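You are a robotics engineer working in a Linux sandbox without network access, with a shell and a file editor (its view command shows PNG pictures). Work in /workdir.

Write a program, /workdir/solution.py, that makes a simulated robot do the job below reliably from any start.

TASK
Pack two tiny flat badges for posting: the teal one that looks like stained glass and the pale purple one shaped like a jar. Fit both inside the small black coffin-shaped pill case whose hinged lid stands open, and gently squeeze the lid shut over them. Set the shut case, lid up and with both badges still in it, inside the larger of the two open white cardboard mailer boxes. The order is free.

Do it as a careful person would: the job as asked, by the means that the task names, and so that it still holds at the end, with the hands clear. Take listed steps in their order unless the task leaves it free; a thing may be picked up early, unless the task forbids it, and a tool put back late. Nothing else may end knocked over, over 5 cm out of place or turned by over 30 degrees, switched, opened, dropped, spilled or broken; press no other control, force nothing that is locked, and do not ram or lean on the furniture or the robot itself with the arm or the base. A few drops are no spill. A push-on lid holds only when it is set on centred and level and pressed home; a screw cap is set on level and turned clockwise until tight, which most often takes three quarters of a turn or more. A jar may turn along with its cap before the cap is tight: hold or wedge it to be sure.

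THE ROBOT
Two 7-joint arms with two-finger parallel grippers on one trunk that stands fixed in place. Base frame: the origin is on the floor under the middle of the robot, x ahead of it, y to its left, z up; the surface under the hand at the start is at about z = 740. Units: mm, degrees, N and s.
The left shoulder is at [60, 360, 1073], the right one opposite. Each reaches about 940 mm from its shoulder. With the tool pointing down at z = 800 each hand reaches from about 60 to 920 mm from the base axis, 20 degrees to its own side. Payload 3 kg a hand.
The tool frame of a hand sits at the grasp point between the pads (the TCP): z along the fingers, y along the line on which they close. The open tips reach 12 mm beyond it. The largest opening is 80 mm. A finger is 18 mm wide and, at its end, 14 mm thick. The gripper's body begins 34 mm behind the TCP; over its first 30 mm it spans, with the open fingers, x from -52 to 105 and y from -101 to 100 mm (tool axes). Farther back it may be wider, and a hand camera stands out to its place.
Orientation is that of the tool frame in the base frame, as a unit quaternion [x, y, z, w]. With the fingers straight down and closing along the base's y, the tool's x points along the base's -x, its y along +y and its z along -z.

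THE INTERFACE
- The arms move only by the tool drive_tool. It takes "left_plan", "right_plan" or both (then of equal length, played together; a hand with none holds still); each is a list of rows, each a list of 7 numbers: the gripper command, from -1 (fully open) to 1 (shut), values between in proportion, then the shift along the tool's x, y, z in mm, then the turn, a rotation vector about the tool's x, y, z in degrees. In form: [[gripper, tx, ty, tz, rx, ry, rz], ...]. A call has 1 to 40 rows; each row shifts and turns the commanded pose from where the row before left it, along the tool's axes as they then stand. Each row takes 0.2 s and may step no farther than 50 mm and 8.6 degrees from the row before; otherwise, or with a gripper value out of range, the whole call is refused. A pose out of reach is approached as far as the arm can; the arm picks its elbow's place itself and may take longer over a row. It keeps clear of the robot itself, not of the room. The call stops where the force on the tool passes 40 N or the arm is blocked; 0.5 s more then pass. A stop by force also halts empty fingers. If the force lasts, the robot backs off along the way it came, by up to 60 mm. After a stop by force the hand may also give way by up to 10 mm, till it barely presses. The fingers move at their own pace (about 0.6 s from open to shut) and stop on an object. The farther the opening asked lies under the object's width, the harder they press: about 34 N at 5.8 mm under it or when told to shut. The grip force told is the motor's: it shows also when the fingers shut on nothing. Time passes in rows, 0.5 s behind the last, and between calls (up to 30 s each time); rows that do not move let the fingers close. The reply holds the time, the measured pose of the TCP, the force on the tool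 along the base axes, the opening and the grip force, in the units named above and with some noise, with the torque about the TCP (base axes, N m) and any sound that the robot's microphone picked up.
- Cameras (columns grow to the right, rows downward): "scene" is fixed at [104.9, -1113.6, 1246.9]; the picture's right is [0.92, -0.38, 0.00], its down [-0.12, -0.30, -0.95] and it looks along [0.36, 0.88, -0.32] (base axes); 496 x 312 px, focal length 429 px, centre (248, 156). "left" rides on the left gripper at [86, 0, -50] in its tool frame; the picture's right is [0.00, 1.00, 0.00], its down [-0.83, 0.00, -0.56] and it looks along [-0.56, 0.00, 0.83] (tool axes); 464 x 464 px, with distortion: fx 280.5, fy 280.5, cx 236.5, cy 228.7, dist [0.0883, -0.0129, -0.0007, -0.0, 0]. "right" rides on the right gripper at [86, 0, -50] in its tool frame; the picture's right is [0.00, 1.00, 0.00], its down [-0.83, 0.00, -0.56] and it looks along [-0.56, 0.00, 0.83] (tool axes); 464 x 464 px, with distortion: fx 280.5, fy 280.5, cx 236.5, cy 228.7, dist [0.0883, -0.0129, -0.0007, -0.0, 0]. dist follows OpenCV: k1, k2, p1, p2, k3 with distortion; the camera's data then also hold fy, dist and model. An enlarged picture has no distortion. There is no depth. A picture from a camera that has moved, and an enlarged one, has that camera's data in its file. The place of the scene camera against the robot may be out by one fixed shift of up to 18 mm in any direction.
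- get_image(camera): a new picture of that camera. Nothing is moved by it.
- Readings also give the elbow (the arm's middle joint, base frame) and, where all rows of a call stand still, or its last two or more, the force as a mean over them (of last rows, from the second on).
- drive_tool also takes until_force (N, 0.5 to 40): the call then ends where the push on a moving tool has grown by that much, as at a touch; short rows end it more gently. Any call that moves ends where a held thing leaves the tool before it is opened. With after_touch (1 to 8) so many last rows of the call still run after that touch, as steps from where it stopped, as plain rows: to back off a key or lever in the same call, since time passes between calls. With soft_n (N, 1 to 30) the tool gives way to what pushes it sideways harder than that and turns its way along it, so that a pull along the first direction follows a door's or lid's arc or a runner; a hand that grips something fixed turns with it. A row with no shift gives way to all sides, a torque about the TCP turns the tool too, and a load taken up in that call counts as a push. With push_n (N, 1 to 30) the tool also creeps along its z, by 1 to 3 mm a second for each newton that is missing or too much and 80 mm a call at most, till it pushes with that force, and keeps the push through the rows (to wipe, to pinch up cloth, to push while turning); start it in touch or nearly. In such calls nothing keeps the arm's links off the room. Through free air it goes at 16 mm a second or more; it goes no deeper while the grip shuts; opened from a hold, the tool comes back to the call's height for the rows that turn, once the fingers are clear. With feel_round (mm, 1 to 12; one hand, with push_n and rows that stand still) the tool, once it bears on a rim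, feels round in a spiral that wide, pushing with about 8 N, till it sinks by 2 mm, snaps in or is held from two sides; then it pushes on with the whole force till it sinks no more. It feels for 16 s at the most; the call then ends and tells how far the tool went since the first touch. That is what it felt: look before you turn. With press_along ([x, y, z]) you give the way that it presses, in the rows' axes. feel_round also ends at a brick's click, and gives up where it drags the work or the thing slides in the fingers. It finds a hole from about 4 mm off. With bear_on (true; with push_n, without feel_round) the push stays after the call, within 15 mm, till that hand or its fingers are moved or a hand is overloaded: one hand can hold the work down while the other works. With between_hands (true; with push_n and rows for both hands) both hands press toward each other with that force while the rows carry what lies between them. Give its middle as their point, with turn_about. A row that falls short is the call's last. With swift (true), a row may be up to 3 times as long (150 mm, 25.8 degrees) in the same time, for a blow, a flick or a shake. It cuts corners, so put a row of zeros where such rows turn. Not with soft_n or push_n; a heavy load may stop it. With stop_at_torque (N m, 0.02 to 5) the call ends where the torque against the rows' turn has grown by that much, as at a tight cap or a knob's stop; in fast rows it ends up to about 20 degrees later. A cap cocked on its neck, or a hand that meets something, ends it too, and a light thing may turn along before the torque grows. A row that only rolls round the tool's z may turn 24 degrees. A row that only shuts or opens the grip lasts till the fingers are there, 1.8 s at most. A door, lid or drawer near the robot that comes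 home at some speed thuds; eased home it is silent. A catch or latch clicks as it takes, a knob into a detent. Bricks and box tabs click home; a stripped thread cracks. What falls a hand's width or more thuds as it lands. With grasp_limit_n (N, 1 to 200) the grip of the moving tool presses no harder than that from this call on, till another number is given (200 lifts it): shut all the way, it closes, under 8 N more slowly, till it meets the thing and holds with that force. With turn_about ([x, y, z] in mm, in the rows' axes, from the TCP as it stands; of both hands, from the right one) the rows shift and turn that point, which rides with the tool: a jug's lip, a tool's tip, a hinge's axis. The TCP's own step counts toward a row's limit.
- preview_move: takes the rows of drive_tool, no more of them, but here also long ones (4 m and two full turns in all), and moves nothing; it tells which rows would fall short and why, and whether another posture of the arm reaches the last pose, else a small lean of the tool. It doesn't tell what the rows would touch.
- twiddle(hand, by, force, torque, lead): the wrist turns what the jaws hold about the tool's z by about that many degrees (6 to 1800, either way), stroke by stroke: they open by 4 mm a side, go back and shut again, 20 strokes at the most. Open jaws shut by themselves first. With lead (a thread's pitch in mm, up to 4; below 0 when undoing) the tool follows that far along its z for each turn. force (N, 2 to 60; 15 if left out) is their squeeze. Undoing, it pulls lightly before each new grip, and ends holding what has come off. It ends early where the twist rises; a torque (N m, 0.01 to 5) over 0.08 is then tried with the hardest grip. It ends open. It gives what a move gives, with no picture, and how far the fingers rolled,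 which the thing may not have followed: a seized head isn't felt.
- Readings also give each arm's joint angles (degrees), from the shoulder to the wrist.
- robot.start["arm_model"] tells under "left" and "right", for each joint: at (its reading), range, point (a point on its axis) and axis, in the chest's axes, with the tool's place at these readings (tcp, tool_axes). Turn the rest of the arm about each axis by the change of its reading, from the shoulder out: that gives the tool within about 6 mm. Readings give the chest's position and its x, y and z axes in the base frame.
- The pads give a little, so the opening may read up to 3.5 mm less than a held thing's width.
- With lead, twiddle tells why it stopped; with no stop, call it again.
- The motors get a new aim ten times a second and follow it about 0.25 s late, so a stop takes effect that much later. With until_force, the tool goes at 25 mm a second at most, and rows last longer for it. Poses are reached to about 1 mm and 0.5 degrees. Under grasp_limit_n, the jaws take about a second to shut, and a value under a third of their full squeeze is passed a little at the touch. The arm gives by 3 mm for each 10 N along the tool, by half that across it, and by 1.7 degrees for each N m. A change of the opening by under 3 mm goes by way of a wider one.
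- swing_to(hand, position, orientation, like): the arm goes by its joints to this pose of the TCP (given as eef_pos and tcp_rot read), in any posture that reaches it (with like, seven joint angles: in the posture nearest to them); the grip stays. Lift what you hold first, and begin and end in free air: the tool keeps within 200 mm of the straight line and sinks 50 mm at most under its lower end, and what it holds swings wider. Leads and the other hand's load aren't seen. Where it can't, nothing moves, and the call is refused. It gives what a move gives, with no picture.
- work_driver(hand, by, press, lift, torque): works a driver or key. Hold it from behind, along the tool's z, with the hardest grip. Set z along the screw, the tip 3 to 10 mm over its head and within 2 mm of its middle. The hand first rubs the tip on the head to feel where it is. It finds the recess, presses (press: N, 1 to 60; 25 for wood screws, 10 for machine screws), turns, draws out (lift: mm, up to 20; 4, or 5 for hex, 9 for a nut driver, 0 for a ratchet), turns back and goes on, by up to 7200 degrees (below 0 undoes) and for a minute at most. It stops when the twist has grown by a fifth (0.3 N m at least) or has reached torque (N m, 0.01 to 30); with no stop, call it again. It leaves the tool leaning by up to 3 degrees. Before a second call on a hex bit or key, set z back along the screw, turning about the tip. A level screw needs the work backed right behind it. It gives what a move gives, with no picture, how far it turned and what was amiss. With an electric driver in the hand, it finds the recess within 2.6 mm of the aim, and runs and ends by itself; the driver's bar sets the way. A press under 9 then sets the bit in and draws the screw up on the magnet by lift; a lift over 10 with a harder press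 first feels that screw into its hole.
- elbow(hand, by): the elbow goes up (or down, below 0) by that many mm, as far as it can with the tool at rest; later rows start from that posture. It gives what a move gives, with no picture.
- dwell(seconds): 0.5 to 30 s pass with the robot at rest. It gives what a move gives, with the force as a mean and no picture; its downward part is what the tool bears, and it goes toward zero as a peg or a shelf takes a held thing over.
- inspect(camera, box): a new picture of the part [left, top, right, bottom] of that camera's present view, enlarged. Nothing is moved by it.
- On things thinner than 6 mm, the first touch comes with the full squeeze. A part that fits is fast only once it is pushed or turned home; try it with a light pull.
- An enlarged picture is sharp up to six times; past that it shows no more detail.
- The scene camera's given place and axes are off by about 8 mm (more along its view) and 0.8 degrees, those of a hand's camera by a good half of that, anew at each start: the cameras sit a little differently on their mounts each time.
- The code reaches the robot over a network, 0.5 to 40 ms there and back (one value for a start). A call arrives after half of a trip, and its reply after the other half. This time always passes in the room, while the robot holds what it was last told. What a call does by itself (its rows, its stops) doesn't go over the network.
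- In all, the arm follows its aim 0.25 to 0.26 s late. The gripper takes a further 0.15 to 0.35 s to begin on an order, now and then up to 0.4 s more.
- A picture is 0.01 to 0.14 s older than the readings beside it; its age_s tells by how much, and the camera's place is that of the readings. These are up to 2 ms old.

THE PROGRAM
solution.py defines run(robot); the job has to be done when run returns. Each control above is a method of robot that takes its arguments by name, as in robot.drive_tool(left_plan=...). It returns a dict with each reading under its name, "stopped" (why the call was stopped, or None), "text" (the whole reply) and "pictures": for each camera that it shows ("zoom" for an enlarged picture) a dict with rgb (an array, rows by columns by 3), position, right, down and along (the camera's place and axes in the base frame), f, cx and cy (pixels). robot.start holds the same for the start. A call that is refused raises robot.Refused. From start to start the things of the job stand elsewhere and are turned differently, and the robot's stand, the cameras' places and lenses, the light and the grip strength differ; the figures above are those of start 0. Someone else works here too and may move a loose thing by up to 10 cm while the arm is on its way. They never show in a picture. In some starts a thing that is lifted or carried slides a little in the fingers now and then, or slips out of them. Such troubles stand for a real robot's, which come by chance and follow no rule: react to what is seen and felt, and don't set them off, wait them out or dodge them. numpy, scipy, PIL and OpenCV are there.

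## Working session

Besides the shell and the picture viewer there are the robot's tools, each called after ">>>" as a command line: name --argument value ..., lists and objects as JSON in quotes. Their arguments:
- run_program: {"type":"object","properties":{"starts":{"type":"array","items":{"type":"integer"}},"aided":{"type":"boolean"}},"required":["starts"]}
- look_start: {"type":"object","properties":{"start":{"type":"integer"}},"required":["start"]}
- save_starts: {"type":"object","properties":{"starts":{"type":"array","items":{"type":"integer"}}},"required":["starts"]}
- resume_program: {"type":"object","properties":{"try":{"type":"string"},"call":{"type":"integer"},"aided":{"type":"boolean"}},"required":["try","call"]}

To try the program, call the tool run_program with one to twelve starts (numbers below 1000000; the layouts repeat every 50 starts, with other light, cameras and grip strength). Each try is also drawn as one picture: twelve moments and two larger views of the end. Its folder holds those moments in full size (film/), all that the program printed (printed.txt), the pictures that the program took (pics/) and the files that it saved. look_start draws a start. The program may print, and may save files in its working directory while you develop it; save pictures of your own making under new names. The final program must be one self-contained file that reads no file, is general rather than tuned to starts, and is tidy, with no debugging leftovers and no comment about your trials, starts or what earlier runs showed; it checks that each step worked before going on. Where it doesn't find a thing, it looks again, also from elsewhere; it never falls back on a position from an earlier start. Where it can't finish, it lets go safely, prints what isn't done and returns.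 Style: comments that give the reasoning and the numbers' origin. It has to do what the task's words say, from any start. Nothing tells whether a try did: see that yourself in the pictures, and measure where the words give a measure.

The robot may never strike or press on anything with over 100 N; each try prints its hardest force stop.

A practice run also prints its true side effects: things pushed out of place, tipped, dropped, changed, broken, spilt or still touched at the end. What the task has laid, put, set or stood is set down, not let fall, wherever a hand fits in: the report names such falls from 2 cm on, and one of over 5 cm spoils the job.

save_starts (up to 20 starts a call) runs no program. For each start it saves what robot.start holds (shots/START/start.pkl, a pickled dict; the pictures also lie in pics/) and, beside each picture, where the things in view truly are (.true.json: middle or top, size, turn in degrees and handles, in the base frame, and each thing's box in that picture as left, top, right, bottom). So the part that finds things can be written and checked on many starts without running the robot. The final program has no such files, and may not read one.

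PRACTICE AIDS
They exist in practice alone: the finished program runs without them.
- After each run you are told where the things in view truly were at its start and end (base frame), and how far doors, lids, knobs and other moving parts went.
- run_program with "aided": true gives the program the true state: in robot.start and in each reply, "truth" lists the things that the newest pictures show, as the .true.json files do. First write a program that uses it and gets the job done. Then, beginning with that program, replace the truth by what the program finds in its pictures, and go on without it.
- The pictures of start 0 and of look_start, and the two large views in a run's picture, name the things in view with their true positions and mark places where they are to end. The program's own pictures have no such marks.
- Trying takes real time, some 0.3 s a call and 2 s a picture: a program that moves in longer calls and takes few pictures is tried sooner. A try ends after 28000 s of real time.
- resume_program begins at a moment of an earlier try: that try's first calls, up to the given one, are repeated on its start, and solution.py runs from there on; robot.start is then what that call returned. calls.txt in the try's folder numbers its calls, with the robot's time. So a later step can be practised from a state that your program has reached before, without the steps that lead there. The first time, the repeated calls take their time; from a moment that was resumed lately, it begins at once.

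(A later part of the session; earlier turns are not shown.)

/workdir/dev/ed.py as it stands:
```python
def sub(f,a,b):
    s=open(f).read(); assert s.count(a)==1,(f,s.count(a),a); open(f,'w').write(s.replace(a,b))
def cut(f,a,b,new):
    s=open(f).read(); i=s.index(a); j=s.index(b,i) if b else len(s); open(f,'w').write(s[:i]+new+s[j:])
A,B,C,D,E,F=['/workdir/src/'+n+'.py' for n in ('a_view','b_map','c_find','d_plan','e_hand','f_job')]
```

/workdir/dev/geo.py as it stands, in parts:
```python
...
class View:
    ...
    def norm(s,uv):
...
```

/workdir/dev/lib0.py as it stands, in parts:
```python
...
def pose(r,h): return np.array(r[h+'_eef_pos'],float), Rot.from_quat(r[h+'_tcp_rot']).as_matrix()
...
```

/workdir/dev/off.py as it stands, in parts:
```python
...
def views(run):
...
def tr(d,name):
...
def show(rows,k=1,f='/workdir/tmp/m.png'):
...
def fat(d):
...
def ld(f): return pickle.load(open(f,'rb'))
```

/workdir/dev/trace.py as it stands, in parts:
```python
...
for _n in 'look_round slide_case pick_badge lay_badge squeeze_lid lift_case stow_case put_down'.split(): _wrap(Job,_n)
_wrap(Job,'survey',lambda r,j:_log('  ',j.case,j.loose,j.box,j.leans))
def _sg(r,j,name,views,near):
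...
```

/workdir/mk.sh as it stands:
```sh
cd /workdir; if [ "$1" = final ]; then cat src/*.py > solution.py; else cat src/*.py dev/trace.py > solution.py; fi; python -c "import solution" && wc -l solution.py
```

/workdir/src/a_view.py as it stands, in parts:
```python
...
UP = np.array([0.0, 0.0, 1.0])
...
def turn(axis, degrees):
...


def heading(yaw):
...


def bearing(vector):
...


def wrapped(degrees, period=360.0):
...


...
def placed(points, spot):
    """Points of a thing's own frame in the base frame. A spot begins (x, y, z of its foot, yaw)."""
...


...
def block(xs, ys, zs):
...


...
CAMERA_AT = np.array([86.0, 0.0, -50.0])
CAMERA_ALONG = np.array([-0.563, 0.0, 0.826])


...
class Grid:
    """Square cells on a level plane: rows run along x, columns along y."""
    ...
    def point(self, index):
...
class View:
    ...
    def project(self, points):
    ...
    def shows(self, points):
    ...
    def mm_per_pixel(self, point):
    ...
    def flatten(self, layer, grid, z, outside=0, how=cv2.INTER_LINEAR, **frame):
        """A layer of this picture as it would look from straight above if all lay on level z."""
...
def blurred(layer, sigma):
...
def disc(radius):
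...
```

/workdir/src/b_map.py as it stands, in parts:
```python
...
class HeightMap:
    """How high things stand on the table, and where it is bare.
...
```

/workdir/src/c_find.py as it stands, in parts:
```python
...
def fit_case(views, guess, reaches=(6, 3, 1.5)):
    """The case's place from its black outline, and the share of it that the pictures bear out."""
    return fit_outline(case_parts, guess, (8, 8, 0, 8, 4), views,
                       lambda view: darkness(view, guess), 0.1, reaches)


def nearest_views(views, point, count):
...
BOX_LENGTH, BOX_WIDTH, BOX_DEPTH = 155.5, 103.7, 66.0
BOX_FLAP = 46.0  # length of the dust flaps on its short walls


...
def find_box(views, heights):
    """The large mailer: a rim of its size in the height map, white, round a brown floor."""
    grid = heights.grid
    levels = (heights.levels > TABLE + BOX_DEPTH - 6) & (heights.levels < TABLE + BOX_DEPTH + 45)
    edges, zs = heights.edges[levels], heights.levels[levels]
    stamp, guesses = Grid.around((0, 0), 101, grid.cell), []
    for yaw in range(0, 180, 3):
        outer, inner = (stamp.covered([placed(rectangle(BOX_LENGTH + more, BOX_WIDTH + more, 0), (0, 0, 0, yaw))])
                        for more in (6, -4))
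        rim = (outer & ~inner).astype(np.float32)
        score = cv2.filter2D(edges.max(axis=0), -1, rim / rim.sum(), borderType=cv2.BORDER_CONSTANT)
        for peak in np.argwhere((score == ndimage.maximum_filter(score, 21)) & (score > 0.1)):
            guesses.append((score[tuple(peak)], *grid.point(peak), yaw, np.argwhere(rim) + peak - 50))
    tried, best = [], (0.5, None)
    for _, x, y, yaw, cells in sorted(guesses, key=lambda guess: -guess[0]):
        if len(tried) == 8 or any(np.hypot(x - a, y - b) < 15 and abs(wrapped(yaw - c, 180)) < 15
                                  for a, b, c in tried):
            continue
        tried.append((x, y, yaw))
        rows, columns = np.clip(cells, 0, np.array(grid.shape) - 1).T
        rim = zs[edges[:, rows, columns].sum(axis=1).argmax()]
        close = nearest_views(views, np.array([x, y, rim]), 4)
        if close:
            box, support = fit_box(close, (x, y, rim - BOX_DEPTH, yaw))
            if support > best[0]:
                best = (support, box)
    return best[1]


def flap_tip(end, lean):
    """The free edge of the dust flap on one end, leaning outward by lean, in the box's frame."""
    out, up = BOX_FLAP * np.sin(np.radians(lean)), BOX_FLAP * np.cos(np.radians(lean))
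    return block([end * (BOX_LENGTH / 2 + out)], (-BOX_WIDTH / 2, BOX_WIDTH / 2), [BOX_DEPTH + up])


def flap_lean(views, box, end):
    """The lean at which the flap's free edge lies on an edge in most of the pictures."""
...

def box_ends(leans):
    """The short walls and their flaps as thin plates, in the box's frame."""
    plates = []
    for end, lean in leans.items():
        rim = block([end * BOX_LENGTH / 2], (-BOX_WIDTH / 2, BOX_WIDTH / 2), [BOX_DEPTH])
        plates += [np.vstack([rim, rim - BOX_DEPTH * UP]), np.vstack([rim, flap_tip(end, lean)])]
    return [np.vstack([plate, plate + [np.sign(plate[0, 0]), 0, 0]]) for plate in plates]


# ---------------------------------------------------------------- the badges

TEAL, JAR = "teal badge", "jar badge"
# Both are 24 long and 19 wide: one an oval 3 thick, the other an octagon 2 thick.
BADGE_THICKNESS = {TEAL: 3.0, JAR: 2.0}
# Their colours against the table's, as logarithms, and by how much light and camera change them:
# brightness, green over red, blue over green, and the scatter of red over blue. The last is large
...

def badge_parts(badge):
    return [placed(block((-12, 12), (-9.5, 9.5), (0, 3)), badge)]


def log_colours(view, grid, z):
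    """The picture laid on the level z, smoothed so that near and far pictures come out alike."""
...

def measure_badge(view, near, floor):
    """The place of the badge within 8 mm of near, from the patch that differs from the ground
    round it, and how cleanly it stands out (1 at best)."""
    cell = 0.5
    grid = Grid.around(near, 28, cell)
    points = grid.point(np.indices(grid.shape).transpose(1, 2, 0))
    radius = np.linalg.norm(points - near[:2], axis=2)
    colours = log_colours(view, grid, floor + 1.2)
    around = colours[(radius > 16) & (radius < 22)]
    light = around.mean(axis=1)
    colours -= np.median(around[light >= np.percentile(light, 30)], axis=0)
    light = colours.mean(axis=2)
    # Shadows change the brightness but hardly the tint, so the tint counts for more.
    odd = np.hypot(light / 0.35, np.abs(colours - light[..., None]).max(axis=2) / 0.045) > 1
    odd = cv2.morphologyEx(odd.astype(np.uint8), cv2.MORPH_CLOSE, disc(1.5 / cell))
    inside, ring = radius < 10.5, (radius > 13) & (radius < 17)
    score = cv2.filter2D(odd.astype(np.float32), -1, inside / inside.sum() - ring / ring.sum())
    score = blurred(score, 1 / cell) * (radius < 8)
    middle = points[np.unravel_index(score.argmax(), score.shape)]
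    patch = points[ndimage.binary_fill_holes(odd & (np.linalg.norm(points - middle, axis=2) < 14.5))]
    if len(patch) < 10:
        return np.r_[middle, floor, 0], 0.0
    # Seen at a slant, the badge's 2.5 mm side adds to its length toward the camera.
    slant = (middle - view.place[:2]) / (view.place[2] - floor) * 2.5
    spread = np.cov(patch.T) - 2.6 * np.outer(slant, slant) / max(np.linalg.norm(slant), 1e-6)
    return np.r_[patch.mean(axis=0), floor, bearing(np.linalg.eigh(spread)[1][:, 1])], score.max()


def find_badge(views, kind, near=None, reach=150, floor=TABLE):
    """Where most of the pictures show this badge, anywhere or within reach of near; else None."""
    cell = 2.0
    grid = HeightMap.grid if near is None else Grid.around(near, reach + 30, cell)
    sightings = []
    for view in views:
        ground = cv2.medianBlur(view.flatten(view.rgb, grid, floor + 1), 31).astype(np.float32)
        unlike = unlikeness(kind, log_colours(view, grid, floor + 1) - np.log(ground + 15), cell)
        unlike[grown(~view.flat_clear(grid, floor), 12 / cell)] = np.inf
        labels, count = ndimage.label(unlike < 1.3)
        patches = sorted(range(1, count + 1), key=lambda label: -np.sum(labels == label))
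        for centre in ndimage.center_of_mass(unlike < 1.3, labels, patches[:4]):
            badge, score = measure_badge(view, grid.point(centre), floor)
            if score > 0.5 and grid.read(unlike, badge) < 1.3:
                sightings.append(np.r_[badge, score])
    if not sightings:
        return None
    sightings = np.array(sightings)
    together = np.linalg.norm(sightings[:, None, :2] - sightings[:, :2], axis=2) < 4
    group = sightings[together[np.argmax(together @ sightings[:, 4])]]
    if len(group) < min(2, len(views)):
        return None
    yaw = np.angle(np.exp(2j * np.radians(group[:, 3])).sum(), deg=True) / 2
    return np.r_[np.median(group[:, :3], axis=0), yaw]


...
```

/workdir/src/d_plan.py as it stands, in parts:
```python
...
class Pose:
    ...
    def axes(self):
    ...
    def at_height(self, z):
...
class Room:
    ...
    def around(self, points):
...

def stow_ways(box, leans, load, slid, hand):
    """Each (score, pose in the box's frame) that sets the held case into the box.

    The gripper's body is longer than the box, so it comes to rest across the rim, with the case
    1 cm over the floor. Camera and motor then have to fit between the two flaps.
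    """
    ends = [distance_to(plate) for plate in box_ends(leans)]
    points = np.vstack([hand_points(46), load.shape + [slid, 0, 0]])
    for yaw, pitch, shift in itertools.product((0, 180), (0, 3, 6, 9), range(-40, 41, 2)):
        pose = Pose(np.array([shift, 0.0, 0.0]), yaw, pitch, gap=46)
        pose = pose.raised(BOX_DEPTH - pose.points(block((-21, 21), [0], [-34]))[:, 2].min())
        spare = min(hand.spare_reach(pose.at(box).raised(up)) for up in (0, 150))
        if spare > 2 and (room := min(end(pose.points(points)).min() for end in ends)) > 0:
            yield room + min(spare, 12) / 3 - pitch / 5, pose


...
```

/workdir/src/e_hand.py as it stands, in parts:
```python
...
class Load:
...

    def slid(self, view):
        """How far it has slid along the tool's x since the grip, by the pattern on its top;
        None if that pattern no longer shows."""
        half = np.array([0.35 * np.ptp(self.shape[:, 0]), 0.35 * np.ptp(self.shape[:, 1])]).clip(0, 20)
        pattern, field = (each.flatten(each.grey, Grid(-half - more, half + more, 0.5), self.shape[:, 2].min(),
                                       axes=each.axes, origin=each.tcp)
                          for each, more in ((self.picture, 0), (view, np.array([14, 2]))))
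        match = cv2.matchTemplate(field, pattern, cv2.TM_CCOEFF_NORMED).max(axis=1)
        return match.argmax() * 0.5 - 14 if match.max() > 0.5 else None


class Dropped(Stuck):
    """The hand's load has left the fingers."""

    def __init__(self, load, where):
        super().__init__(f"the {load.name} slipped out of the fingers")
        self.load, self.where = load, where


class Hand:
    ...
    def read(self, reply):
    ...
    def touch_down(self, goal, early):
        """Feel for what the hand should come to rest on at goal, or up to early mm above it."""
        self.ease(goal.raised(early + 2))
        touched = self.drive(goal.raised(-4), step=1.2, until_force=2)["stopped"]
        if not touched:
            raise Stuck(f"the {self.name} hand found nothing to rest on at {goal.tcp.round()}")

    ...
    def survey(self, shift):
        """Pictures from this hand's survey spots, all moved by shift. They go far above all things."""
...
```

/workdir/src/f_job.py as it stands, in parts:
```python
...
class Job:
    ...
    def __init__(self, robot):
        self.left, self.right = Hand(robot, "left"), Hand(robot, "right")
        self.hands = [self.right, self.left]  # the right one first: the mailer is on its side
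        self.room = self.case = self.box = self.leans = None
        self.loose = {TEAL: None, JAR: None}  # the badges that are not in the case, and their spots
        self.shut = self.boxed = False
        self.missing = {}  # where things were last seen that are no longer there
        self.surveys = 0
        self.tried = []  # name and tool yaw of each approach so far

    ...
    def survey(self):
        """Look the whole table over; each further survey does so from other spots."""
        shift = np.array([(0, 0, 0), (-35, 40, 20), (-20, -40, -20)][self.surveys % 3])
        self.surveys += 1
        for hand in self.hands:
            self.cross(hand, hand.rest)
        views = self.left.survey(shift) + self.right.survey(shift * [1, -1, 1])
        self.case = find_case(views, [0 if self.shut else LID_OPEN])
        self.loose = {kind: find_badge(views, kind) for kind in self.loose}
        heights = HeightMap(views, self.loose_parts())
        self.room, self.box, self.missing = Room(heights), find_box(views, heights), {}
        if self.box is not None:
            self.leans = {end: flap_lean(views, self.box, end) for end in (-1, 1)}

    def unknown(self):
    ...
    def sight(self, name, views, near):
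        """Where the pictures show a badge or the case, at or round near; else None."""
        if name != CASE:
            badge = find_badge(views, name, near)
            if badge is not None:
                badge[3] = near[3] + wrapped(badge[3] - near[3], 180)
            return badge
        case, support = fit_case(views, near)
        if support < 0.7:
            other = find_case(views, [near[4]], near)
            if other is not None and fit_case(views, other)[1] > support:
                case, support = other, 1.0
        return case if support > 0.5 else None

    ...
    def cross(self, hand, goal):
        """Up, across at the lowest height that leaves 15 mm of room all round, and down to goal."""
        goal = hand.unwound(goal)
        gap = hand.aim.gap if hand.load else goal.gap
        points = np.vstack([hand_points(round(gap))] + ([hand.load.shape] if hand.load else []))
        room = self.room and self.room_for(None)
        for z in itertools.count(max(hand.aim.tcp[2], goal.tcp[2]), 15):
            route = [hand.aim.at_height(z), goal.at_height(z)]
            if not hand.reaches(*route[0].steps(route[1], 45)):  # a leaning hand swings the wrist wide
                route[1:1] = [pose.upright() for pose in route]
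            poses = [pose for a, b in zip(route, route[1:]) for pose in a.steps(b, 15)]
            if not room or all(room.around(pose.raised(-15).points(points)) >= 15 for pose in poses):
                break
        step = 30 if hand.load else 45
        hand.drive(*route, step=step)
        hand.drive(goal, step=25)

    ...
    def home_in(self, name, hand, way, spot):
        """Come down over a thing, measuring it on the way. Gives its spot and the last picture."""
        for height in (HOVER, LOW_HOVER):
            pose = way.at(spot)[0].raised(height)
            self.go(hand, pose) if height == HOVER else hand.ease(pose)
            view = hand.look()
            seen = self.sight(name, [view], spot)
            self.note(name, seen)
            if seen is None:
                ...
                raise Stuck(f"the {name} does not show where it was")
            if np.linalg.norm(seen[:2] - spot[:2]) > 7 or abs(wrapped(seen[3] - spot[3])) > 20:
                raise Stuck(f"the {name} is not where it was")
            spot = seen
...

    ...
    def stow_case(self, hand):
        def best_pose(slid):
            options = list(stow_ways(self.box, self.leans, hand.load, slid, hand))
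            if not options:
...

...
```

```bash
cd /workdir && sed -n '/^54 /,/^58 /p' runs/012_start2/moves.txt | cut -c1-260; grep -n "touch\|limit" runs/012_start2/moves.txt | cut -c1-150 | head; cat > dev/v4.py <<'E'
exec(open('/workdir/dev/off.py').read())
for f in sorted(glob.glob('/workdir/runs/012_start2/*_slid.pkl')):
    a,b,shape=ld(f); a,b=fat(a),fat(b)
    half=(0.35*np.ptp(shape[:,:2],axis=0)).clip(0,20); top=shape[:,2].min()
    pat=a.flatten(a.grey,Grid(-half,half,.5),0,axes=a.axes,origin=a.tcp+a.axes[:,2]*top)
    out=[]
    for tilt in range(-40,41,5):
        fl=b.flatten(b.grey,Grid(-half-[14,2],half+[14,2],.5),0,axes=b.axes@turn('y',tilt),origin=b.tcp+b.axes[:,2]*top)
        m=cv2.matchTemplate(fl,pat,cv2.TM_CCOEFF_NORMED).max(axis=1); out.append((tilt,round(float(m.max()),2),m.argmax()*.5-14))
    print(f[-12:],sorted(out,key=lambda o:-o[1])[:4])
E
python dev/v4.py
```

```text
54 83.8 r 7 [414.9, -261.2, 757.0] 37.7 0.0 [-0.8, -0.3, -0.4]
55 85.3 r 8 [414.5, -261.1, 752.3] 37.7 0.0 [-1.0, 1.1, 0.2] stops so far: 1, the hardest at 40 N stopped in row 6 (right hand): the force on the tool passed its limit at 40 N (the readings are from after the stop); the commanded pose is now the measured one
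56 88.6 r 4 [414.6, -261.2, 752.2] 23.3 8.1 [-1.2, -0.6, -0.2] stops so far: 1, the hardest at 40 N
58 90.1 r 5 [414.6, -260.9, 776.9] 23.3 8.2 [-1.0, 0.5, -0.3] stops so far: 1, the hardest at 40 N
32:55 85.3 r 8 [414.5, -261.1, 752.3] 37.7 0.0 [-1.0, 1.1, 0.2] stops so far: 1, the hardest at 40 N stopped in row 6 (right hand): the force on the t
42:68 113.3 r 23 [414.3, -261.2, 752.9] 23.1 8.3 [-0.3, 0.9, -0.1] stops so far: 1, the hardest at 40 N stopped in row 20 (rig..touch
51:80 128.0 r 8 [411.8, -259.7, 752.5] 38.2 0.0 [-0.7, -0.5, 0.5] stops so far: 1, the hardest at 40 N stopped in row 5 (righ..touch
61:93 155.6 r 23 [412.0, -260.6, 753.1] 22.8 8.2 [0.6, 0.5, -0.6] stops so far: 1, the hardest at 40 N stopped in row 20 (rig..touch
70:105 170.5 r 8 [411.5, -259.1, 752.6] 38.2 0.1 [-0.4, 0.0, 1.2] stops so far: 1, the hardest at 40 N stopped in row 5 (righ..touch
78:116 187.6 r 12 [638.1, 81.3, 755.6] 22.6 8.7 [0.4, 0.6, 0.3] stops so far: 1, the hardest at 40 N stopped in row 9 (righ..touch
064_slid.pkl [(-25, 0.52, np.float64(12.0)), (-20, 0.52, np.float64(12.5)), (-15, 0.52, np.float64(13.0)), (-40, 0.51, np.float64(11.5))]
089_slid.pkl [(-30, 0.54, np.float64(11.5)), (-25, 0.54, np.float64(12.0)), (-20, 0.54, np.float64(12.0)), (-15, 0.54, np.float64(12.5))]
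114_slid.pkl [(10, 0.63, np.float64(-2.5)), (0, 0.62, np.float64(0.0)), (5, 0.6, np.float64(-1.0)), (15, 0.6, np.float64(-4.0))]
```

```bash
cd /workdir && cat > dev/v5.py <<'E'
exec(open('/workdir/dev/off.py').read())
rows=[[],[]]
for f in sorted(glob.glob(f'/workdir/runs/{sys.argv[1]}/*_slid.pkl'))[:4]:
    a,b,shape=ld(f); a,b=fat(a),fat(b)
    print(shape.min(0),shape.max(0))
    for r,v in zip(rows,(a,b)):
        r.append(cv2.resize(v.rgb[275:400,170:300],None,fx=2.5,fy=2.5,interpolation=cv2.INTER_CUBIC))
show(rows)
E
python dev/v5.py 012_start2
```

```text
[ -9.35 -12.01   9.18] [ 9.69 12.02 12.22]
[ -9.1  -11.98   9.33] [ 9.99 12.1  12.47]
[ -9.81 -11.63   9.51] [ 9.26 12.42 12.68]
```

View /workdir/tmp/m.png

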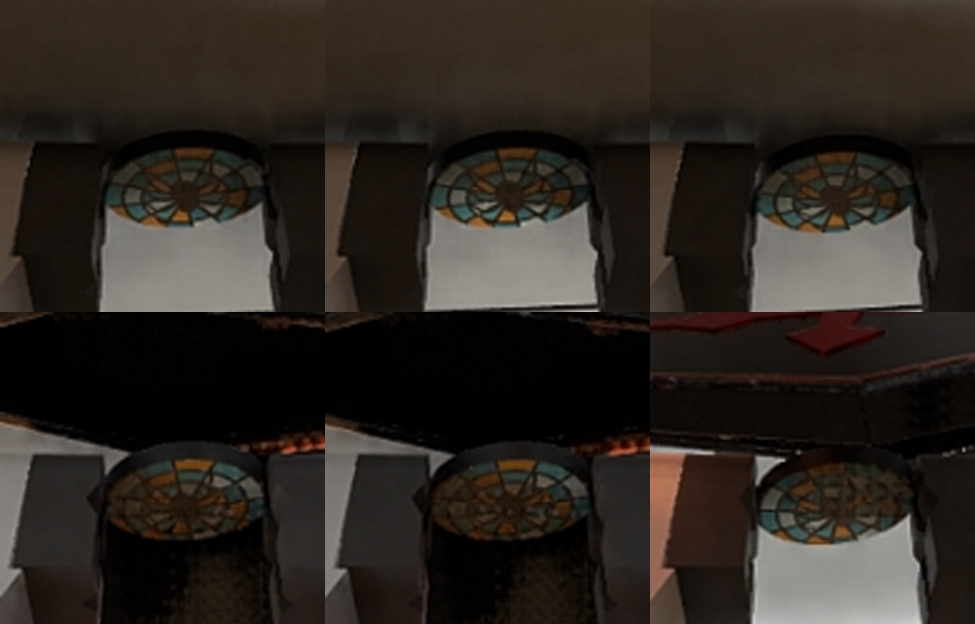

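```bash
cd /workdir && cat > dev/v4.py <<'E'
exec(open('/workdir/dev/off.py').read())
ims=[]
for f in sorted(glob.glob(f'/workdir/runs/{sys.argv[1]}/*_slid.pkl')):
    a,b,shape=ld(f); a,b=fat(a),fat(b)
    half=(0.35*np.ptp(shape[:,:2],axis=0)).clip(0,20); top=shape[:,2].min()
    for mode in ('hp','chroma','both'):
        def lay(v):
            l=np.log(v.rgb.astype(np.float32)+10)
            c=l-l.mean(axis=2,keepdims=True)
            l={'hp':l,'chroma':c,'both':l+2*c}[mode]
            return l-blurred(l,4)
        pat=a.flatten(lay(a),Grid(-half,half,.5),0,axes=a.axes,origin=a.tcp+a.axes[:,2]*top)
        out=[]
        for tilt in range(-30,31,10):
            fl=b.flatten(lay(b),Grid(-half-[14,2],half+[14,2],.5),0,axes=b.axes@turn('y',tilt),origin=b.tcp+b.axes[:,2]*top)
            m=cv2.matchTemplate(fl,pat,cv2.TM_CCOEFF_NORMED).max(axis=1); out.append((tilt,round(float(m.max()),2),float(m.argmax()*.5-14)))
        print(f[-12:],mode,sorted(out,key=lambda o:-o[1])[:3],out[3])
E
python dev/v4.py 012_start2
```

```text
064_slid.pkl hp [(0, 0.63, 0.0), (10, 0.39, 2.0), (-10, 0.29, -1.0)] (0, 0.63, 0.0)
064_slid.pkl chroma [(0, 0.81, 0.0), (10, 0.55, 1.0), (-10, 0.46, 0.0)] (0, 0.81, 0.0)
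064_slid.pkl both [(0, 0.73, 0.0), (10, 0.45, 1.5), (-10, 0.34, -0.5)] (0, 0.73, 0.0)
089_slid.pkl hp [(0, 0.67, -0.5), (10, 0.41, 1.0), (20, 0.29, 4.0)] (0, 0.67, -0.5)
089_slid.pkl chroma [(0, 0.77, -0.5), (10, 0.53, 0.0), (-10, 0.46, -0.5)] (0, 0.77, -0.5)
089_slid.pkl both [(0, 0.72, -0.5), (10, 0.44, 0.5), (-10, 0.34, -0.5)] (0, 0.72, -0.5)
114_slid.pkl hp [(0, 0.5, 0.0), (10, 0.34, -2.0), (20, 0.29, -8.5)] (0, 0.5, 0.0)
114_slid.pkl chroma [(0, 0.59, 0.0), (10, 0.48, 0.5), (-10, 0.39, 0.0)] (0, 0.59, 0.0)
114_slid.pkl both [(0, 0.54, 0.0), (10, 0.35, 1.0), (-10, 0.31, 0.0)] (0, 0.54, 0.0)
```

```bash
cd /workdir && cat dev/u6.py | head -20; cat > dev/v6.py <<'E'
exec(open('/workdir/dev/off.py').read())
if not os.path.exists('/workdir/tmp/fdata.pkl'):
    D=[]
    for run in [p.split('/')[-2] for p in sorted(glob.glob('/workdir/runs/*/survey.pkl'))]:
        V,d=views(run); hm=HeightMap(V,[]); box=find_box(V,hm)
        if box is not None: D.append((run,[v.__dict__ for v in nearest_views(V,box[:3]+66*UP,8)],box))
    pickle.dump(D,open('/workdir/tmp/fdata.pkl','wb'))
def curve(views,box,end,cap,sides,stat):
    layers=[np.log(blurred(v.rgb,.6)+20) for v in views]
    out=[]
    for lean in range(-20,80,2):
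        tip=flap_tip(end,lean); rim=block([end*BOX_LENGTH/2],(-BOX_WIDTH/2,BOX_WIDTH/2),[BOX_DEPTH])
        edges=[tip]+([[rim[0],tip[0]],[rim[1],tip[1]]] if sides else [])
        t=0
        for k,e in enumerate(edges):
          for v,l in zip(views,layers):
            px=v.project(placed(np.linspace(*e,30)[3:-3],box))
            n=(px[-1]-px[0])[::-1]*[1,-1]/np.linalg.norm(px[-1]-px[0])
            s=cv2.remap(l,np.float32([px+1.5*n,px-1.5*n]),None,cv2.INTER_LINEAR)
            t+=min(stat(np.linalg.norm(s[0]-s[1],axis=1)),cap)*(1 if k==0 else .5)
        out.append(t)
    return np.array(out)
L=np.arange(-20,80,2)
D=ld('/workdir/tmp/fdata.pkl')
for cap,sides,stat in ((.6,0,np.mean),(.25,0,np.mean),(.25,0,lambda a:np.percentile(a,25)),(.15,0,lambda a:np.percentile(a,25)),(.25,1,lambda a:np.percentile(a,25))):
    res=[]
    for run,vs,box in D:
        vs=[fat(v) for v in vs]
        for end in(-1,1):
            c=curve(vs,box,end,cap,sides,stat); b=L[c.argmax()]
            res.append((b,c[abs(L-b)>9].max()/c.max()))
    print(cap,sides,len(vs),[int(r[0]) for r in res],np.sort([r[1] for r in res])[-5:])
E
python dev/v6.py
```

```text
exec(open('/workdir/dev/off.py').read())
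for run in ['011_start5','011_start13']+['008_start%d'%s for s in (0,2,9,12,21,39)]:
    V,d=views(run); t=tr(d,'large white mailer box'); c=t.get('top') or t['centre']
    b,sup=fit_box(nearest_views(V,np.r_[c[:2],828],4),(c[0],c[1],760,47)); t0=time.time()
    print(run,b,round(sup,2),[flap_lean(V,b,e) for e in (-1,1)],round(time.time()-t0,1))
0.6 0 5 [36, 6, 38, 4, 38, 6, 38, 6, 4, 8, 34, 6, 36, 4, -20, 6, 34, 8, 38, 6, 36, 6, 38, 4, 34, 6, 34, 10] [0.95 0.98 1.   1.   1.  ]
0.25 0 5 [36, 4, 36, 4, 4, 2, 36, 66, 4, 2, 34, 2, 34, 72, -20, -20, 34, 6, 38, 2, 38, 2, 34, 78, 34, 4, 36, 8] [1. 1. 1. 1. 1.]
0.25 0 5 [36, 6, 36, 8, 8, 2, 38, 4, 40, 2, 34, 2, 36, 4, -8, -20, 34, 6, 38, 2, 38, 8, 34, 4, 34, 8, 34, 8] [0.8  0.98 1.   1.   1.  ]
0.15 0 5 [36, 6, 36, 2, 8, 2, 38, 2, 8, 2, 34, 2, 34, 2, -14, -20, 34, 6, 38, 2, 38, 8, 34, 2, 34, 8, 34, 8] [0.95 1.   1.   1.   1.  ]
0.25 1 5 [36, 6, 36, 4, 8, 6, 36, 2, 40, 8, -8, 2, 36, 4, -8, -20, 38, 8, 40, 4, 38, 8, 34, 4, 8, 4, 34, 8] [0.88 0.92 0.97 0.99 1.  ]
```

```bash
cd /workdir && cat >> dev/v6.py <<'E'
print()
for run,vs,box in D:
    vs=[fat(v) for v in vs]; st=lambda a:np.percentile(a,25)
    c={e:curve(vs,box,e,.25,0,st) for e in(-1,1)}
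    w=lambda e,a:c[e][abs(L-a)<=3].max()
    print(run,box,round(w(-1,36)+w(1,6),2),round(w(1,36)+w(-1,6),2),round(w(-1,36),2),round(w(1,36),2))
E
python dev/v6.py | tail -14
```

```text
008_start0 [ 701.06 -160.61  761.23   47.76] 1.23 0.1 0.73 0.04
008_start12 [ 801.51 -159.74  759.01   47.87] 0.79 0.15 0.5 0.03
008_start13 [ 803.31 -160.2   759.66   47.81] 0.5 0.27 0.25 0.02
008_start16 [ 751.5  -161.45  762.62   48.06] 1.01 0.18 0.51 0.1
008_start17 [ 803.17 -161.62  757.89   47.92] 0.44 0.23 0.19 0.02
008_start2 [ 750.65 -211.06  761.56   47.78] 0.96 0.09 0.46 0.04
008_start21 [ 752.41 -110.29  760.68   47.84] 0.75 0.32 0.5 0.04
008_start29 [ 700.93 -160.79  760.77   47.82] 0.5 0.04 0.25 0.03
008_start34 [ 751.27 -210.21  760.23   47.7 ] 1.0 0.22 0.5 0.08
008_start39 [ 801.62 -210.14  758.63   47.81] 1.0 0.09 0.5 0.06
008_start4 [ 701.01 -160.67  761.5    47.77] 1.11 0.1 0.63 0.02
008_start9 [ 751.53 -109.92  760.57   47.74] 0.71 0.32 0.46 0.03
011_start13 [ 801.45 -160.28  760.17   47.71] 1.18 0.59 0.63 0.09
011_start5 [ 700.55 -161.3   758.91   47.65] 1.55 0.3 0.8 0.14
```

```bash
cd /workdir && cat > dev/e1.py <<'E'
exec(open('/workdir/dev/ed.py').read())
# flaps
sub(C,'BOX_FLAP = 46.0  # length of the dust flaps on its short walls',
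 'BOX_FLAP = 46.0  # length of the dust flaps on its short walls\nFLAP_LEANS = {-1: 35.0, 1: 6.0}  # how far they lean outward, at the -x and the +x end')
sub(C,'''                best = (support, box)
    return best[1]
''','''                best = (support, box)
    if best[1] is None:
        return None
    return max(best[1], best[1] + [0, 0, 0, 180], key=lambda box: flap_contrast(views, box))
''')
cut(C,'def flap_tip','\n\n# ---------------------------------------------------------------- the badges','''def flap_tip(end):
    """The free edge of the dust flap on one end, in the box's frame."""
    out, up = BOX_FLAP * heading(90 - FLAP_LEANS[end])[:2]
    return block([end * (BOX_LENGTH / 2 + out)], (-BOX_WIDTH / 2, BOX_WIDTH / 2), [BOX_DEPTH + up])


def flap_contrast(views, box):
    """How clearly the pictures show the free edge of the far-leaning flap where box has it."""
    total = 0.0
    for view in nearest_views(views, box[:3] + BOX_DEPTH * UP, 8):
        pixels = view.project(placed(np.linspace(*flap_tip(-1), 30)[3:-3], box))
        normal = (pixels[-1] - pixels[0])[::-1] * [1, -1] / np.linalg.norm(pixels[-1] - pixels[0])
        strips = np.float32([pixels + out * normal for out in np.arange(-3.5, 4)])
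        colours = cv2.remap(np.log(blurred(view.rgb, 0.6) + 20), strips, None, cv2.INTER_LINEAR)
        steps = np.linalg.norm(colours[3:] - colours[:-3], axis=2)
        total += min(np.percentile(steps, 25, axis=1).max(), 0.25)  # a weak edge in all beats a strong one
    return total


def box_ends():
    """The short walls and their flaps as thin plates, in the box's frame."""
    plates = []
    for end in FLAP_LEANS:
        rim = block([end * BOX_LENGTH / 2], (-BOX_WIDTH / 2, BOX_WIDTH / 2), [BOX_DEPTH])
        plates += [np.vstack([rim, rim - BOX_DEPTH * UP]), np.vstack([rim, flap_tip(end)])]
    return [np.vstack([plate, plate + [np.sign(plate[0, 0]), 0, 0]]) for plate in plates]
''')
sub(D,'def stow_ways(box, leans, load, slid, hand)','def stow_ways(box, load, slid, hand)')
sub(D,'box_ends(leans)','box_ends()')
sub(F,'self.room = self.case = self.box = self.leans = None','self.room = self.case = self.box = None')
sub(F,'''        if self.box is not None:
            self.leans = {end: flap_lean(views, self.box, end) for end in (-1, 1)}
''','')
sub(F,'stow_ways(self.box, self.leans, hand.load','stow_ways(self.box, hand.load')
sub('/workdir/dev/trace.py',',j.box,j.leans',',j.box')
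sub(C,'(8, 8, 0, 8, 4)','(8, 8, 0, 8, 2)')
# badges
cut(C,'def measure_badge','def find_badge','''def measure_badge(view, near, floor):
    """The place of the badge within 8 mm of near, and how cleanly it stands out (1 at best).
    Its print is full of fine detail; the table and the shadows on it have none."""
    cell = 0.5
    grid = Grid.around(near, 28, cell)
    points = grid.point(np.indices(grid.shape).transpose(1, 2, 0))
    radius = np.linalg.norm(points - near[:2], axis=2)
    colours = log_colours(view, grid, floor + 1.2)
    fine = max(1.2, 1.5 * view.mm_per_pixel(np.r_[near[:2], floor]))
    detail = blurred(np.linalg.norm(colours - blurred(colours, fine / cell), axis=2), 0.6 / cell)
    busy = detail > max(0.45 * np.percentile(detail[radius < 12], 70), 0.03)  # 0.03 is above the grain
    busy = cv2.morphologyEx(busy.astype(np.uint8), cv2.MORPH_CLOSE, disc(2.5 / cell))
    inside, ring = radius < 10.5, (radius > 14.5) & (radius < 18)
    score = cv2.filter2D(busy.astype(np.float32), -1, inside / inside.sum() - ring / ring.sum())
    score = blurred(score, 1 / cell) * (radius < 8)
    middle = points[np.unravel_index(score.argmax(), score.shape)]
    patch = ndimage.binary_fill_holes(busy & (np.linalg.norm(points - middle, axis=2) < 15.5))
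    patch = points[ndimage.binary_opening(patch, disc(3 / cell))]
    if len(patch) < 10:
        return np.r_[middle, floor, 0], 0.0
    # Seen at a slant, the badge's 2.5 mm side adds to its length toward the camera.
    slant = (middle - view.place[:2]) / (view.place[2] - floor) * 2.5
    spread = np.cov(patch.T) - 2.6 * np.outer(slant, slant) / max(np.linalg.norm(slant), 1e-6)
    return np.r_[patch.mean(axis=0), floor, bearing(np.linalg.eigh(spread)[1][:, 1])], score.max()


''')
sub(C,'''# Both are 24 long and 19 wide: one an oval 3 thick, the other an octagon 2 thick.
BADGE_THICKNESS = {TEAL: 3.0, JAR: 2.0}
''','')
sub(C,'''def badge_parts(badge):
''','''def badge_parts(badge):
    """Both are 24 long and 19 wide: one an oval 3 thick, the other an octagon 2 thick."""
''')
sub(A,'CAMERA_ALONG = np.array([-0.563, 0.0, 0.826])\n','')
sub(F,'''            badge = find_badge(views, name, near)
            if badge is not None:
                badge[3] = near[3] + wrapped(badge[3] - near[3], 180)
            return badge
''','''            badge, score = measure_badge(views[0], near, near[2])
            if len(views) > 1 or score < 0.6:
                badge = find_badge(views, name, near)
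            # One picture gives the turn of so round a thing to 10 degrees; the grip forgives 30.
            if badge is not None and len(views) == 1 and abs(wrapped(badge[3] - near[3], 180)) < 30:
                badge[3] = near[3]
            return badge
''')
sub(F,'np.linalg.norm(seen[:2] - spot[:2]) > 7 or abs(wrapped(seen[3] - spot[3])) > 20:',
      'np.linalg.norm(seen[:2] - spot[:2]) > 5 or abs(wrapped(seen[3] - spot[3])) > 4:')
# slid
cut(E,'    def slid(self, view)','class Dropped','''    def slid(self, view):
        """How far it has slid along the tool's x since the grip, by the pattern on its top;
        None if that pattern no longer shows."""
        def pattern(view, half):
            log = np.log(view.rgb.astype(np.float32) + 10)
            log += 2 * (log - log.mean(axis=2, keepdims=True))  # gloss changes the tint the least
            return view.flatten(log - blurred(log, 4), Grid(-half, half, 0.5), self.shape[:, 2].min(),
                                axes=view.axes, origin=view.tcp)

        half = (0.35 * np.ptp(self.shape[:, :2], axis=0)).clip(0, 20)
        match = cv2.matchTemplate(pattern(view, half + [14, 2]), pattern(self.picture, half),
                                  cv2.TM_CCOEFF_NORMED).max(axis=1)
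        return match.argmax() * 0.5 - 14 if match.max() > 0.35 else None


''')
sub(E,'step=1.2, until_force=2','step=0.6, until_force=2')
# cross
sub(F,'''        for z in itertools.count(max(hand.aim.tcp[2], goal.tcp[2]), 15):
            route = [hand.aim.at_height(z), goal.at_height(z)]
''','''        for z in itertools.count(min(hand.aim.tcp[2], goal.tcp[2]), 15):
            route = [pose.at_height(max(z, pose.tcp[2])) for pose in (hand.aim, goal)]
''')
E
python dev/e1.py && sh mk.sh && cat > dev/v7.py <<'E'
exec(open('/workdir/dev/off.py').read())
for run,vs,box in ld('/workdir/tmp/fdata.pkl'):
    vs=[fat(v) for v in vs]
    print(run,round(flap_contrast(vs,box),2),round(flap_contrast(vs,box+[0,0,0,180]),2),end=' | ')
for run in [p.split('/')[-2] for p in sorted(glob.glob('/workdir/runs/*/survey.pkl'))]:
    V,d=views(run); o=[]
    for k,n in((TEAL,'stained glass badge'),(JAR,'skull jar badge')):
        e=tr(d,n); b=find_badge(V,k)
        o.append(None if b is None else np.r_[b[:2]-e['centre'][:2],wrapped(b[3]-e['yaw'],180)].round(1))
    print(run,*o)
E
python dev/v7.py
```

```text
1525 solution.py
008_start0 0.75 0.04 | 008_start12 0.5 0.04 | 008_start13 0.25 0.02 | 008_start16 0.51 0.11 | 008_start17 0.22 0.02 | 008_start2 0.5 0.06 | 008_start21 0.5 0.04 | 008_start29 0.25 0.03 | 008_start34 0.5 0.08 | 008_start39 0.42 0.07 | 008_start4 0.67 0.04 | 008_start9 0.5 0.03 | 011_start13 0.75 0.1 | 011_start5 1.07 0.2 | 008_start0 [-0.  -0.2  3.8] [ 0.6  0.1 -6.6]
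008_start12 [-1.2  0.5  2.9] [ -1.2  -0.9 -18.7]
008_start13 [ 0.6  0.3 -4.5] [  0.7   0.7 -15.9]
008_start16 [ 0.5 -1.1 -7.3] [  0.2  -0.9 -15. ]
008_start17 [-0.2 -0.7  1.1] [  0.1  -0.4 -12.5]
008_start2 [-0.1 -1.  -2.1] [  0.   -0.7 -10.1]
008_start21 [-0.1 -0.1 -3.8] [ -0.   -0.1 -12.9]
008_start29 [-0.  -0.4  1.9] [ -0.6  -0.5 -19.2]
008_start34 [-0.2  0.5 18.1] [  0.2   0.6 -19.3]
008_start39 [-1.2  1.1 -0.2] [ -0.3   0.5 -16.9]
008_start4 [-0.5 -0.6 10.1] [  0.3   0.3 -12.8]
008_start9 [ 0.4 -0.1  3.2] [  0.6   0.7 -26.5]
011_start13 [ 0.6  0.2 -6.1] [  0.5   0.2 -13.9]
011_start5 [-0.2 -1.1 20.4] [ -0.4   0.4 -28.9]
```

>>> run_program --starts '[2,13,0]' --aided true

```text
start 2: the program ran to its end; ended at 293 s after 178 calls; force stops 1, the hardest at 40 N; side effects: none; picture: runs/013_start2/film.png
truly, at the start (base frame, mm): stained glass badge middle [413.0, -262.0, 741.0], turned 93.0 degrees; hinged pill case middle [636.0, 86.0, 748.0], turned 180.0 degrees; skull jar badge middle [439.0, -206.0, 741.0], turned -8.0 degrees; pill case lid middle [667.0, 87.0, 772.0], turned to 115.0 degrees (shut 0.0, open 115.0); large white mailer box top [750.0, -211.0, 762.0], turned -132.0 degrees; right dust flap of the large white mailer box middle [687.0, -277.0, 844.0], turned to 125.0 degrees (shut 0.0, open 200.0); heart box lid middle [420.0, 31.0, 786.0], turned -90.0 degrees; bookmark middle [485.0, 173.0, 745.0], turned -90.0 degrees; pen button middle [529.0, 197.0, 746.0], slid to -0.0 (shut 0.0, open 5.0); spider pen middle [456.0, 202.0, 747.0], turned -95.0 degrees; key ring middle [448.0, 140.0, 742.0], turned to -0.1 degrees (shut -80.0, open 80.0); lid of the large white mailer box middle [672.0, -140.0, 817.0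], turned to 192.4 degrees (shut 0.0, open 205.0); skull charm middle [521.0, 234.0, 743.0], turned -90.0 degrees; feather page marker middle [451.0, 187.0, 743.0], turned -90.0 degrees; feather page marker middle [452.0, 184.0, 742.0], turned -90.0 degrees; feather page marker middle [454.0, 179.0, 741.0], turned -90.0 degrees
truly, at the end (base frame, mm): hinged pill case middle [752.0, -202.0, 770.0], turned 152.0 degrees; pill case lid middle [753.0, -204.0, 781.0], turned to -0.0 degrees (shut 0.0, open 115.0); coffin box lid middle [459.0, 348.0, 782.0], turned -90.0 degrees; printed zip pouch middle [455.0, 506.0, 756.0], its own corners [[398.0, 591.0, 753.0], [370.0, 430.0, 754.0], [548.0, 401.0, 759.0], [557.0, 633.0, 757.0]], 97% lying open; coffin box middle [459.0, 348.0, 759.0], turned -90.0 degrees; cat keychain middle [451.0, -598.0, 742.0], turned -90.0 degrees; postage stamp badge middle [550.0, -500.0, 741.0], turned -90.0 degrees; skeleton sock middle [467.0, 619.0, 747.0], its own corners [[399.0, 647.0, 741.0], [344.0, 517.0, 738.0], [629.0, 602.0, 747.0], [641.0, 670.0, 742.0]], 100% lying open; key ring middle [504.0, -606.0, 742.0], turned to 0.0 degrees (shut -80.0, open 80.0); back long flap of the tall grey carton middle [672.0, 736.0, 976.0], turned to 91.0 degrees (shut 0.0, open 200.0); ghost earrings on card middle [435.0, 293.0, 747.0], turned -90.0 degrees; skeleton hand on backing card middle [613.0, 514.0, 743.0], turned -90.0 degrees; potion bottle ornament middle [597.0, 378.0, 748.0], turned -90.0 degrees; potion bottle ornament middle [603.0, 394.0, 744.0], turned -90.0 degrees; rag doll charm middle [542.0, 303.0, 747.0], turned -90.0 degrees; right end flap of the tall grey carton middle [560.0, 836.0, 971.0], turned to 100.0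 degrees (shut 0.0, open 200.0)
truly, parts that move: pill case lid turns from 0 (shut) to 115 (open) degrees: 115 at the start, 0 to 115 on the way, -0 at the end; right dust flap of the large white mailer box turns from 0 (shut) to 200 (open) degrees: 125 at the start, 125 to 125 on the way, 125 at the end; pen button slides from 0 (shut) to 5 (open) mm: -0 at the start, -0 to -0 on the way, -0 at the end; key ring turns from -80 (shut) to 80 (open) degrees: -0.1 at the start, -0.1 to 0 on the way, 0 at the end; lid of the large white mailer box turns from 0 (shut) to 205 (open) degrees: 192.4 at the start, 192.4 to 192.5 on the way, 192.5 at the end; back long flap of the tall grey carton turns from 0 (shut) to 200 (open) degrees: 91 at the start, 91 to 91 on the way, 91 at the end; right end flap of the tall grey carton turns from 0 (shut) to 200 (open) degrees: 100 at the start, 100 to 100 on the way, 100 at the end; tuck of the large white mailer box turns from 0 (shut) to 90 (open) degrees: 86 at the start, 86 to 86 on the way, 86 at the end
The teal badge has slid in the fingers; taking it anew.
Setback: the jar badge slipped out of the fingers.
Done.

start 13: the program ran to its end; ended at 434 s after 299 calls; force stops 0; side effects: none; picture: runs/013_start13/film.png
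truly, at the start (base frame, mm): stained glass badge middle [553.0, -365.0, 741.0], turned 38.0 degrees; hinged pill case middle [746.0, 106.0, 748.0], turned -13.0 degrees; skull jar badge middle [485.0, -127.0, 741.0], turned -107.0 degrees; pill case lid middle [715.0, 112.0, 772.0], turned to 115.0 degrees (shut 0.0, open 115.0); large white mailer box top [800.0, -161.0, 762.0], turned -132.0 degrees; right dust flap of the large white mailer box middle [737.0, -227.0, 844.0], turned to 125.0 degrees (shut 0.0, open 200.0); lid of the large white mailer box middle [722.0, -90.0, 817.0], turned to 192.4 degrees (shut 0.0, open 205.0); heart box lid middle [470.0, 81.0, 786.0], turned -90.0 degrees; tuck of the large white mailer box middle [678.0, -50.0, 806.0], turned to 86.0 degrees (shut 0.0, open 90.0); bookmark middle [535.0, 223.0, 745.0], turned -90.0 degrees; spider pen middle [506.0, 252.0, 747.0], turned -95.0 degrees; key ring middle [498.0, 190.0, 742.0], turned to -0.1 degrees (shut -80.0, open 80.0); pen button middle [579.0, 247.0, 746.0], slid to -0.0 (shut 0.0, open 5.0); feather page marker middle [501.0, 237.0, 743.0], turned -90.0 degrees; feather page marker middle [502.0, 234.0, 742.0], turned -90.0 degrees; feather page marker middle [504.0, 229.0, 741.0], turned -90.0 degrees
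truly, at the end (base frame, mm): stained glass badge middle [666.0, 128.0, 744.0], turned 11.0 degrees; hinged pill case middle [665.0, 122.0, 748.0], turned 9.0 degrees; skull jar badge middle [558.0, -28.0, 760.0], turned -54.0 degrees; pill case lid middle [634.0, 116.0, 772.0], turned to 115.0 degrees (shut 0.0, open 115.0); coffin box lid middle [509.0, 398.0, 782.0], turned -90.0 degrees; printed zip pouch middle [505.0, 556.0, 756.0], its own corners [[448.0, 641.0, 753.0], [420.0, 480.0, 754.0], [598.0, 451.0, 759.0], [607.0, 683.0, 757.0]], 97% lying open; coffin box middle [509.0, 398.0, 759.0], turned -90.0 degrees; cat keychain middle [501.0, -548.0, 742.0], turned -90.0 degrees; ghost earrings on card middle [485.0, 343.0, 747.0], turned -90.0 degrees; key ring middle [554.0, -556.0, 742.0], turned to 0.0 degrees (shut -80.0, open 80.0); postage stamp badge middle [600.0, -450.0, 741.0], turned -90.0 degrees; sticky note pack middle [510.0, 296.0, 744.0], turned -90.0 degrees; rag doll charm middle [592.0, 353.0, 747.0], turned -90.0 degrees; potion bottle ornament middle [647.0, 428.0, 748.0], turned -90.0 degrees; potion bottle ornament middle [653.0, 444.0, 744.0], turned -90.0 degrees; skeleton leg middle [638.0, 361.0, 754.0], turned to -15.0 degrees (shut -45.0, open 45.0)
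truly, parts that move: pill case lid turns from 0 (shut) to 115 (open) degrees: 115 at the start, 115 to 115 on the way, 115 at the end; right dust flap of the large white mailer box turns from 0 (shut) to 200 (open) degrees: 125 at the start, 125 to 125 on the way, 125 at the end; lid of the large white mailer box turns from 0 (shut) to 205 (open) degrees: 192.4 at the start, 192.4 to 192.4 on the way, 192.4 at the end; tuck of the large white mailer box turns from 0 (shut) to 90 (open) degrees: 86 at the start, 86 to 86 on the way, 86 at the end; key ring turns from -80 (shut) to 80 (open) degrees: -0.1 at the start, -0.1 to 0 on the way, 0 at the end; pen button slides from 0 (shut) to 5 (open) mm: -0 at the start, -0 to -0 on the way, -0 at the end; skeleton leg turns from -45 (shut) to 45 (open) degrees: -15 at the start, -15 to 9.3 on the way, -15 at the end; left dust flap of the large white mailer box turns from 0 (shut) to 200 (open) degrees: 96 at the start, 96 to 96 on the way, 96 at the end
Setback: the pill case does not show where it was.
Setback: the pill case does not show where it was.
Setback: the jar badge slipped out of the fingers.
Setback: not found: jar badge.
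Setback: not found: jar badge.
Setback: not found: jar badge.
Setback: not found: jar badge.
Setback: not found: jar badge.
Setback: not found: jar badge.
Setback: not found: jar badge.
Setback: not found: jar badge.
Setback: not found: jar badge.
Setback: not found: jar badge.
Not done: the jar badge is not in the case; the lid is not shut; the case is not in the mailer.

start 0: the program ran to its end; ended at 465 s after 278 calls; force stops 0; side effects: none; picture: runs/013_start0/film.png
truly, at the start (base frame, mm): stained glass badge middle [462.0, -345.0, 741.0], turned -150.0 degrees; hinged pill case middle [564.0, 122.0, 748.0], turned 1.0 degrees; pill case lid middle [533.0, 121.0, 772.0], turned to 115.0 degrees (shut 0.0, open 115.0); large white mailer box top [700.0, -161.0, 762.0], turned -132.0 degrees; right dust flap of the large white mailer box middle [637.0, -227.0, 844.0], turned to 125.0 degrees (shut 0.0, open 200.0); plush bat middle [677.0, 236.0, 793.0]; sealed tube of pins middle [586.0, 267.0, 756.0], turned -65.0 degrees; skeleton leg middle [542.0, 336.0, 753.0], turned to 9.3 degrees (shut -45.0, open 45.0); jointed skeleton toy middle [601.0, 375.0, 774.0], turned -90.0 degrees; skeleton arm middle [600.0, 325.0, 753.0], turned to 0.8 degrees (shut -45.0, open 45.0); skeleton leg middle [538.0, 361.0, 754.0], turned to -15.0 degrees (shut -45.0, open 45.0); string doll middle [608.0, 235.0, 752.0], turned -90.0 degrees; pen button middle [479.0, 247.0, 746.0], slid to -0.0 (shut 0.0, open 5.0); zombie charm middle [487.0, 314.0, 741.0], turned -90.0 degrees; skull charm middle [471.0, 285.0, 743.0], turned -90.0 degrees; rag doll charm middle [492.0, 353.0, 747.0], turned -90.0 degrees
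truly, at the end (base frame, mm): hinged pill case middle [707.0, -159.0, 770.0], turned -26.0 degrees; pill case lid middle [707.0, -157.0, 781.0], turned to -0.0 degrees (shut 0.0, open 115.0); coffin box lid middle [409.0, 398.0, 782.0], turned -90.0 degrees; printed zip pouch middle [405.0, 556.0, 756.0], its own corners [[348.0, 641.0, 753.0], [320.0, 480.0, 754.0], [498.0, 451.0, 759.0], [507.0, 683.0, 757.0]], 97% lying open; coffin box middle [409.0, 398.0, 759.0], turned -90.0 degrees; cat keychain middle [401.0, -548.0, 742.0], turned -90.0 degrees; key ring middle [454.0, -556.0, 742.0], turned to 0.0 degrees (shut -80.0, open 80.0); postage stamp badge middle [500.0, -450.0, 741.0], turned -90.0 degrees; potion bottle ornament middle [547.0, 428.0, 748.0], turned -90.0 degrees; ghost earrings on card middle [385.0, 343.0, 747.0], turned -90.0 degrees; rag doll charm middle [492.0, 353.0, 747.0], turned -90.0 degrees; skeleton hand on backing card middle [563.0, 565.0, 743.0], turned -90.0 degrees; power key of the postal scale middle [614.0, -495.0, 759.0], slid to -0.0 (shut 0.0, open 2.0); back long flap of the tall grey carton middle [622.0, 786.0, 976.0], turned to 91.0 degrees (shut 0.0, open 200.0); jointed skeleton toy middle [601.0, 375.0, 774.0], turned -90.0 degrees; sticky note pack middle [410.0, 296.0, 744.0], turned -90.0 degrees
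truly, parts that move: pill case lid turns from 0 (shut) to 115 (open) degrees: 115 at the start, 0 to 115 on the way, -0 at the end; right dust flap of the large white mailer box turns from 0 (shut) to 200 (open) degrees: 125 at the start, 125 to 125 on the way, 125 at the end; skeleton leg turns from -45 (shut) to 45 (open) degrees: 9.3 at the start, 9.3 to 9.3 on the way, 9.3 at the end; skeleton arm turns from -45 (shut) to 45 (open) degrees: 0.8 at the start, 0.8 to 0.8 on the way, 0.8 at the end; skeleton leg turns from -45 (shut) to 45 (open) degrees: -15 at the start, -15 to -15 on the way, -15 at the end; pen button slides from 0 (shut) to 5 (open) mm: -0 at the start, -0 to -0 on the way, -0 at the end; key ring turns from -80 (shut) to 80 (open) degrees: 0 at the start, -0.1 to 0 on the way, 0 at the end; skeleton leg turns from -45 (shut) to 45 (open) degrees: -15 at the start, -15 to -15 on the way, -15 at the end
Setback: the pill case does not show where it was.
Setback: the pill case does not show where it was.
Setback: the pill case does not show where it was.
Setback: the pill case does not show where it was.
Setback: the pill case does not show where it was.
Setback: the pill case does not show where it was.
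Setback: the right hand met something at [550. 137. 768.].
Setback: the teal badge slipped out of the fingers.
Done.
```

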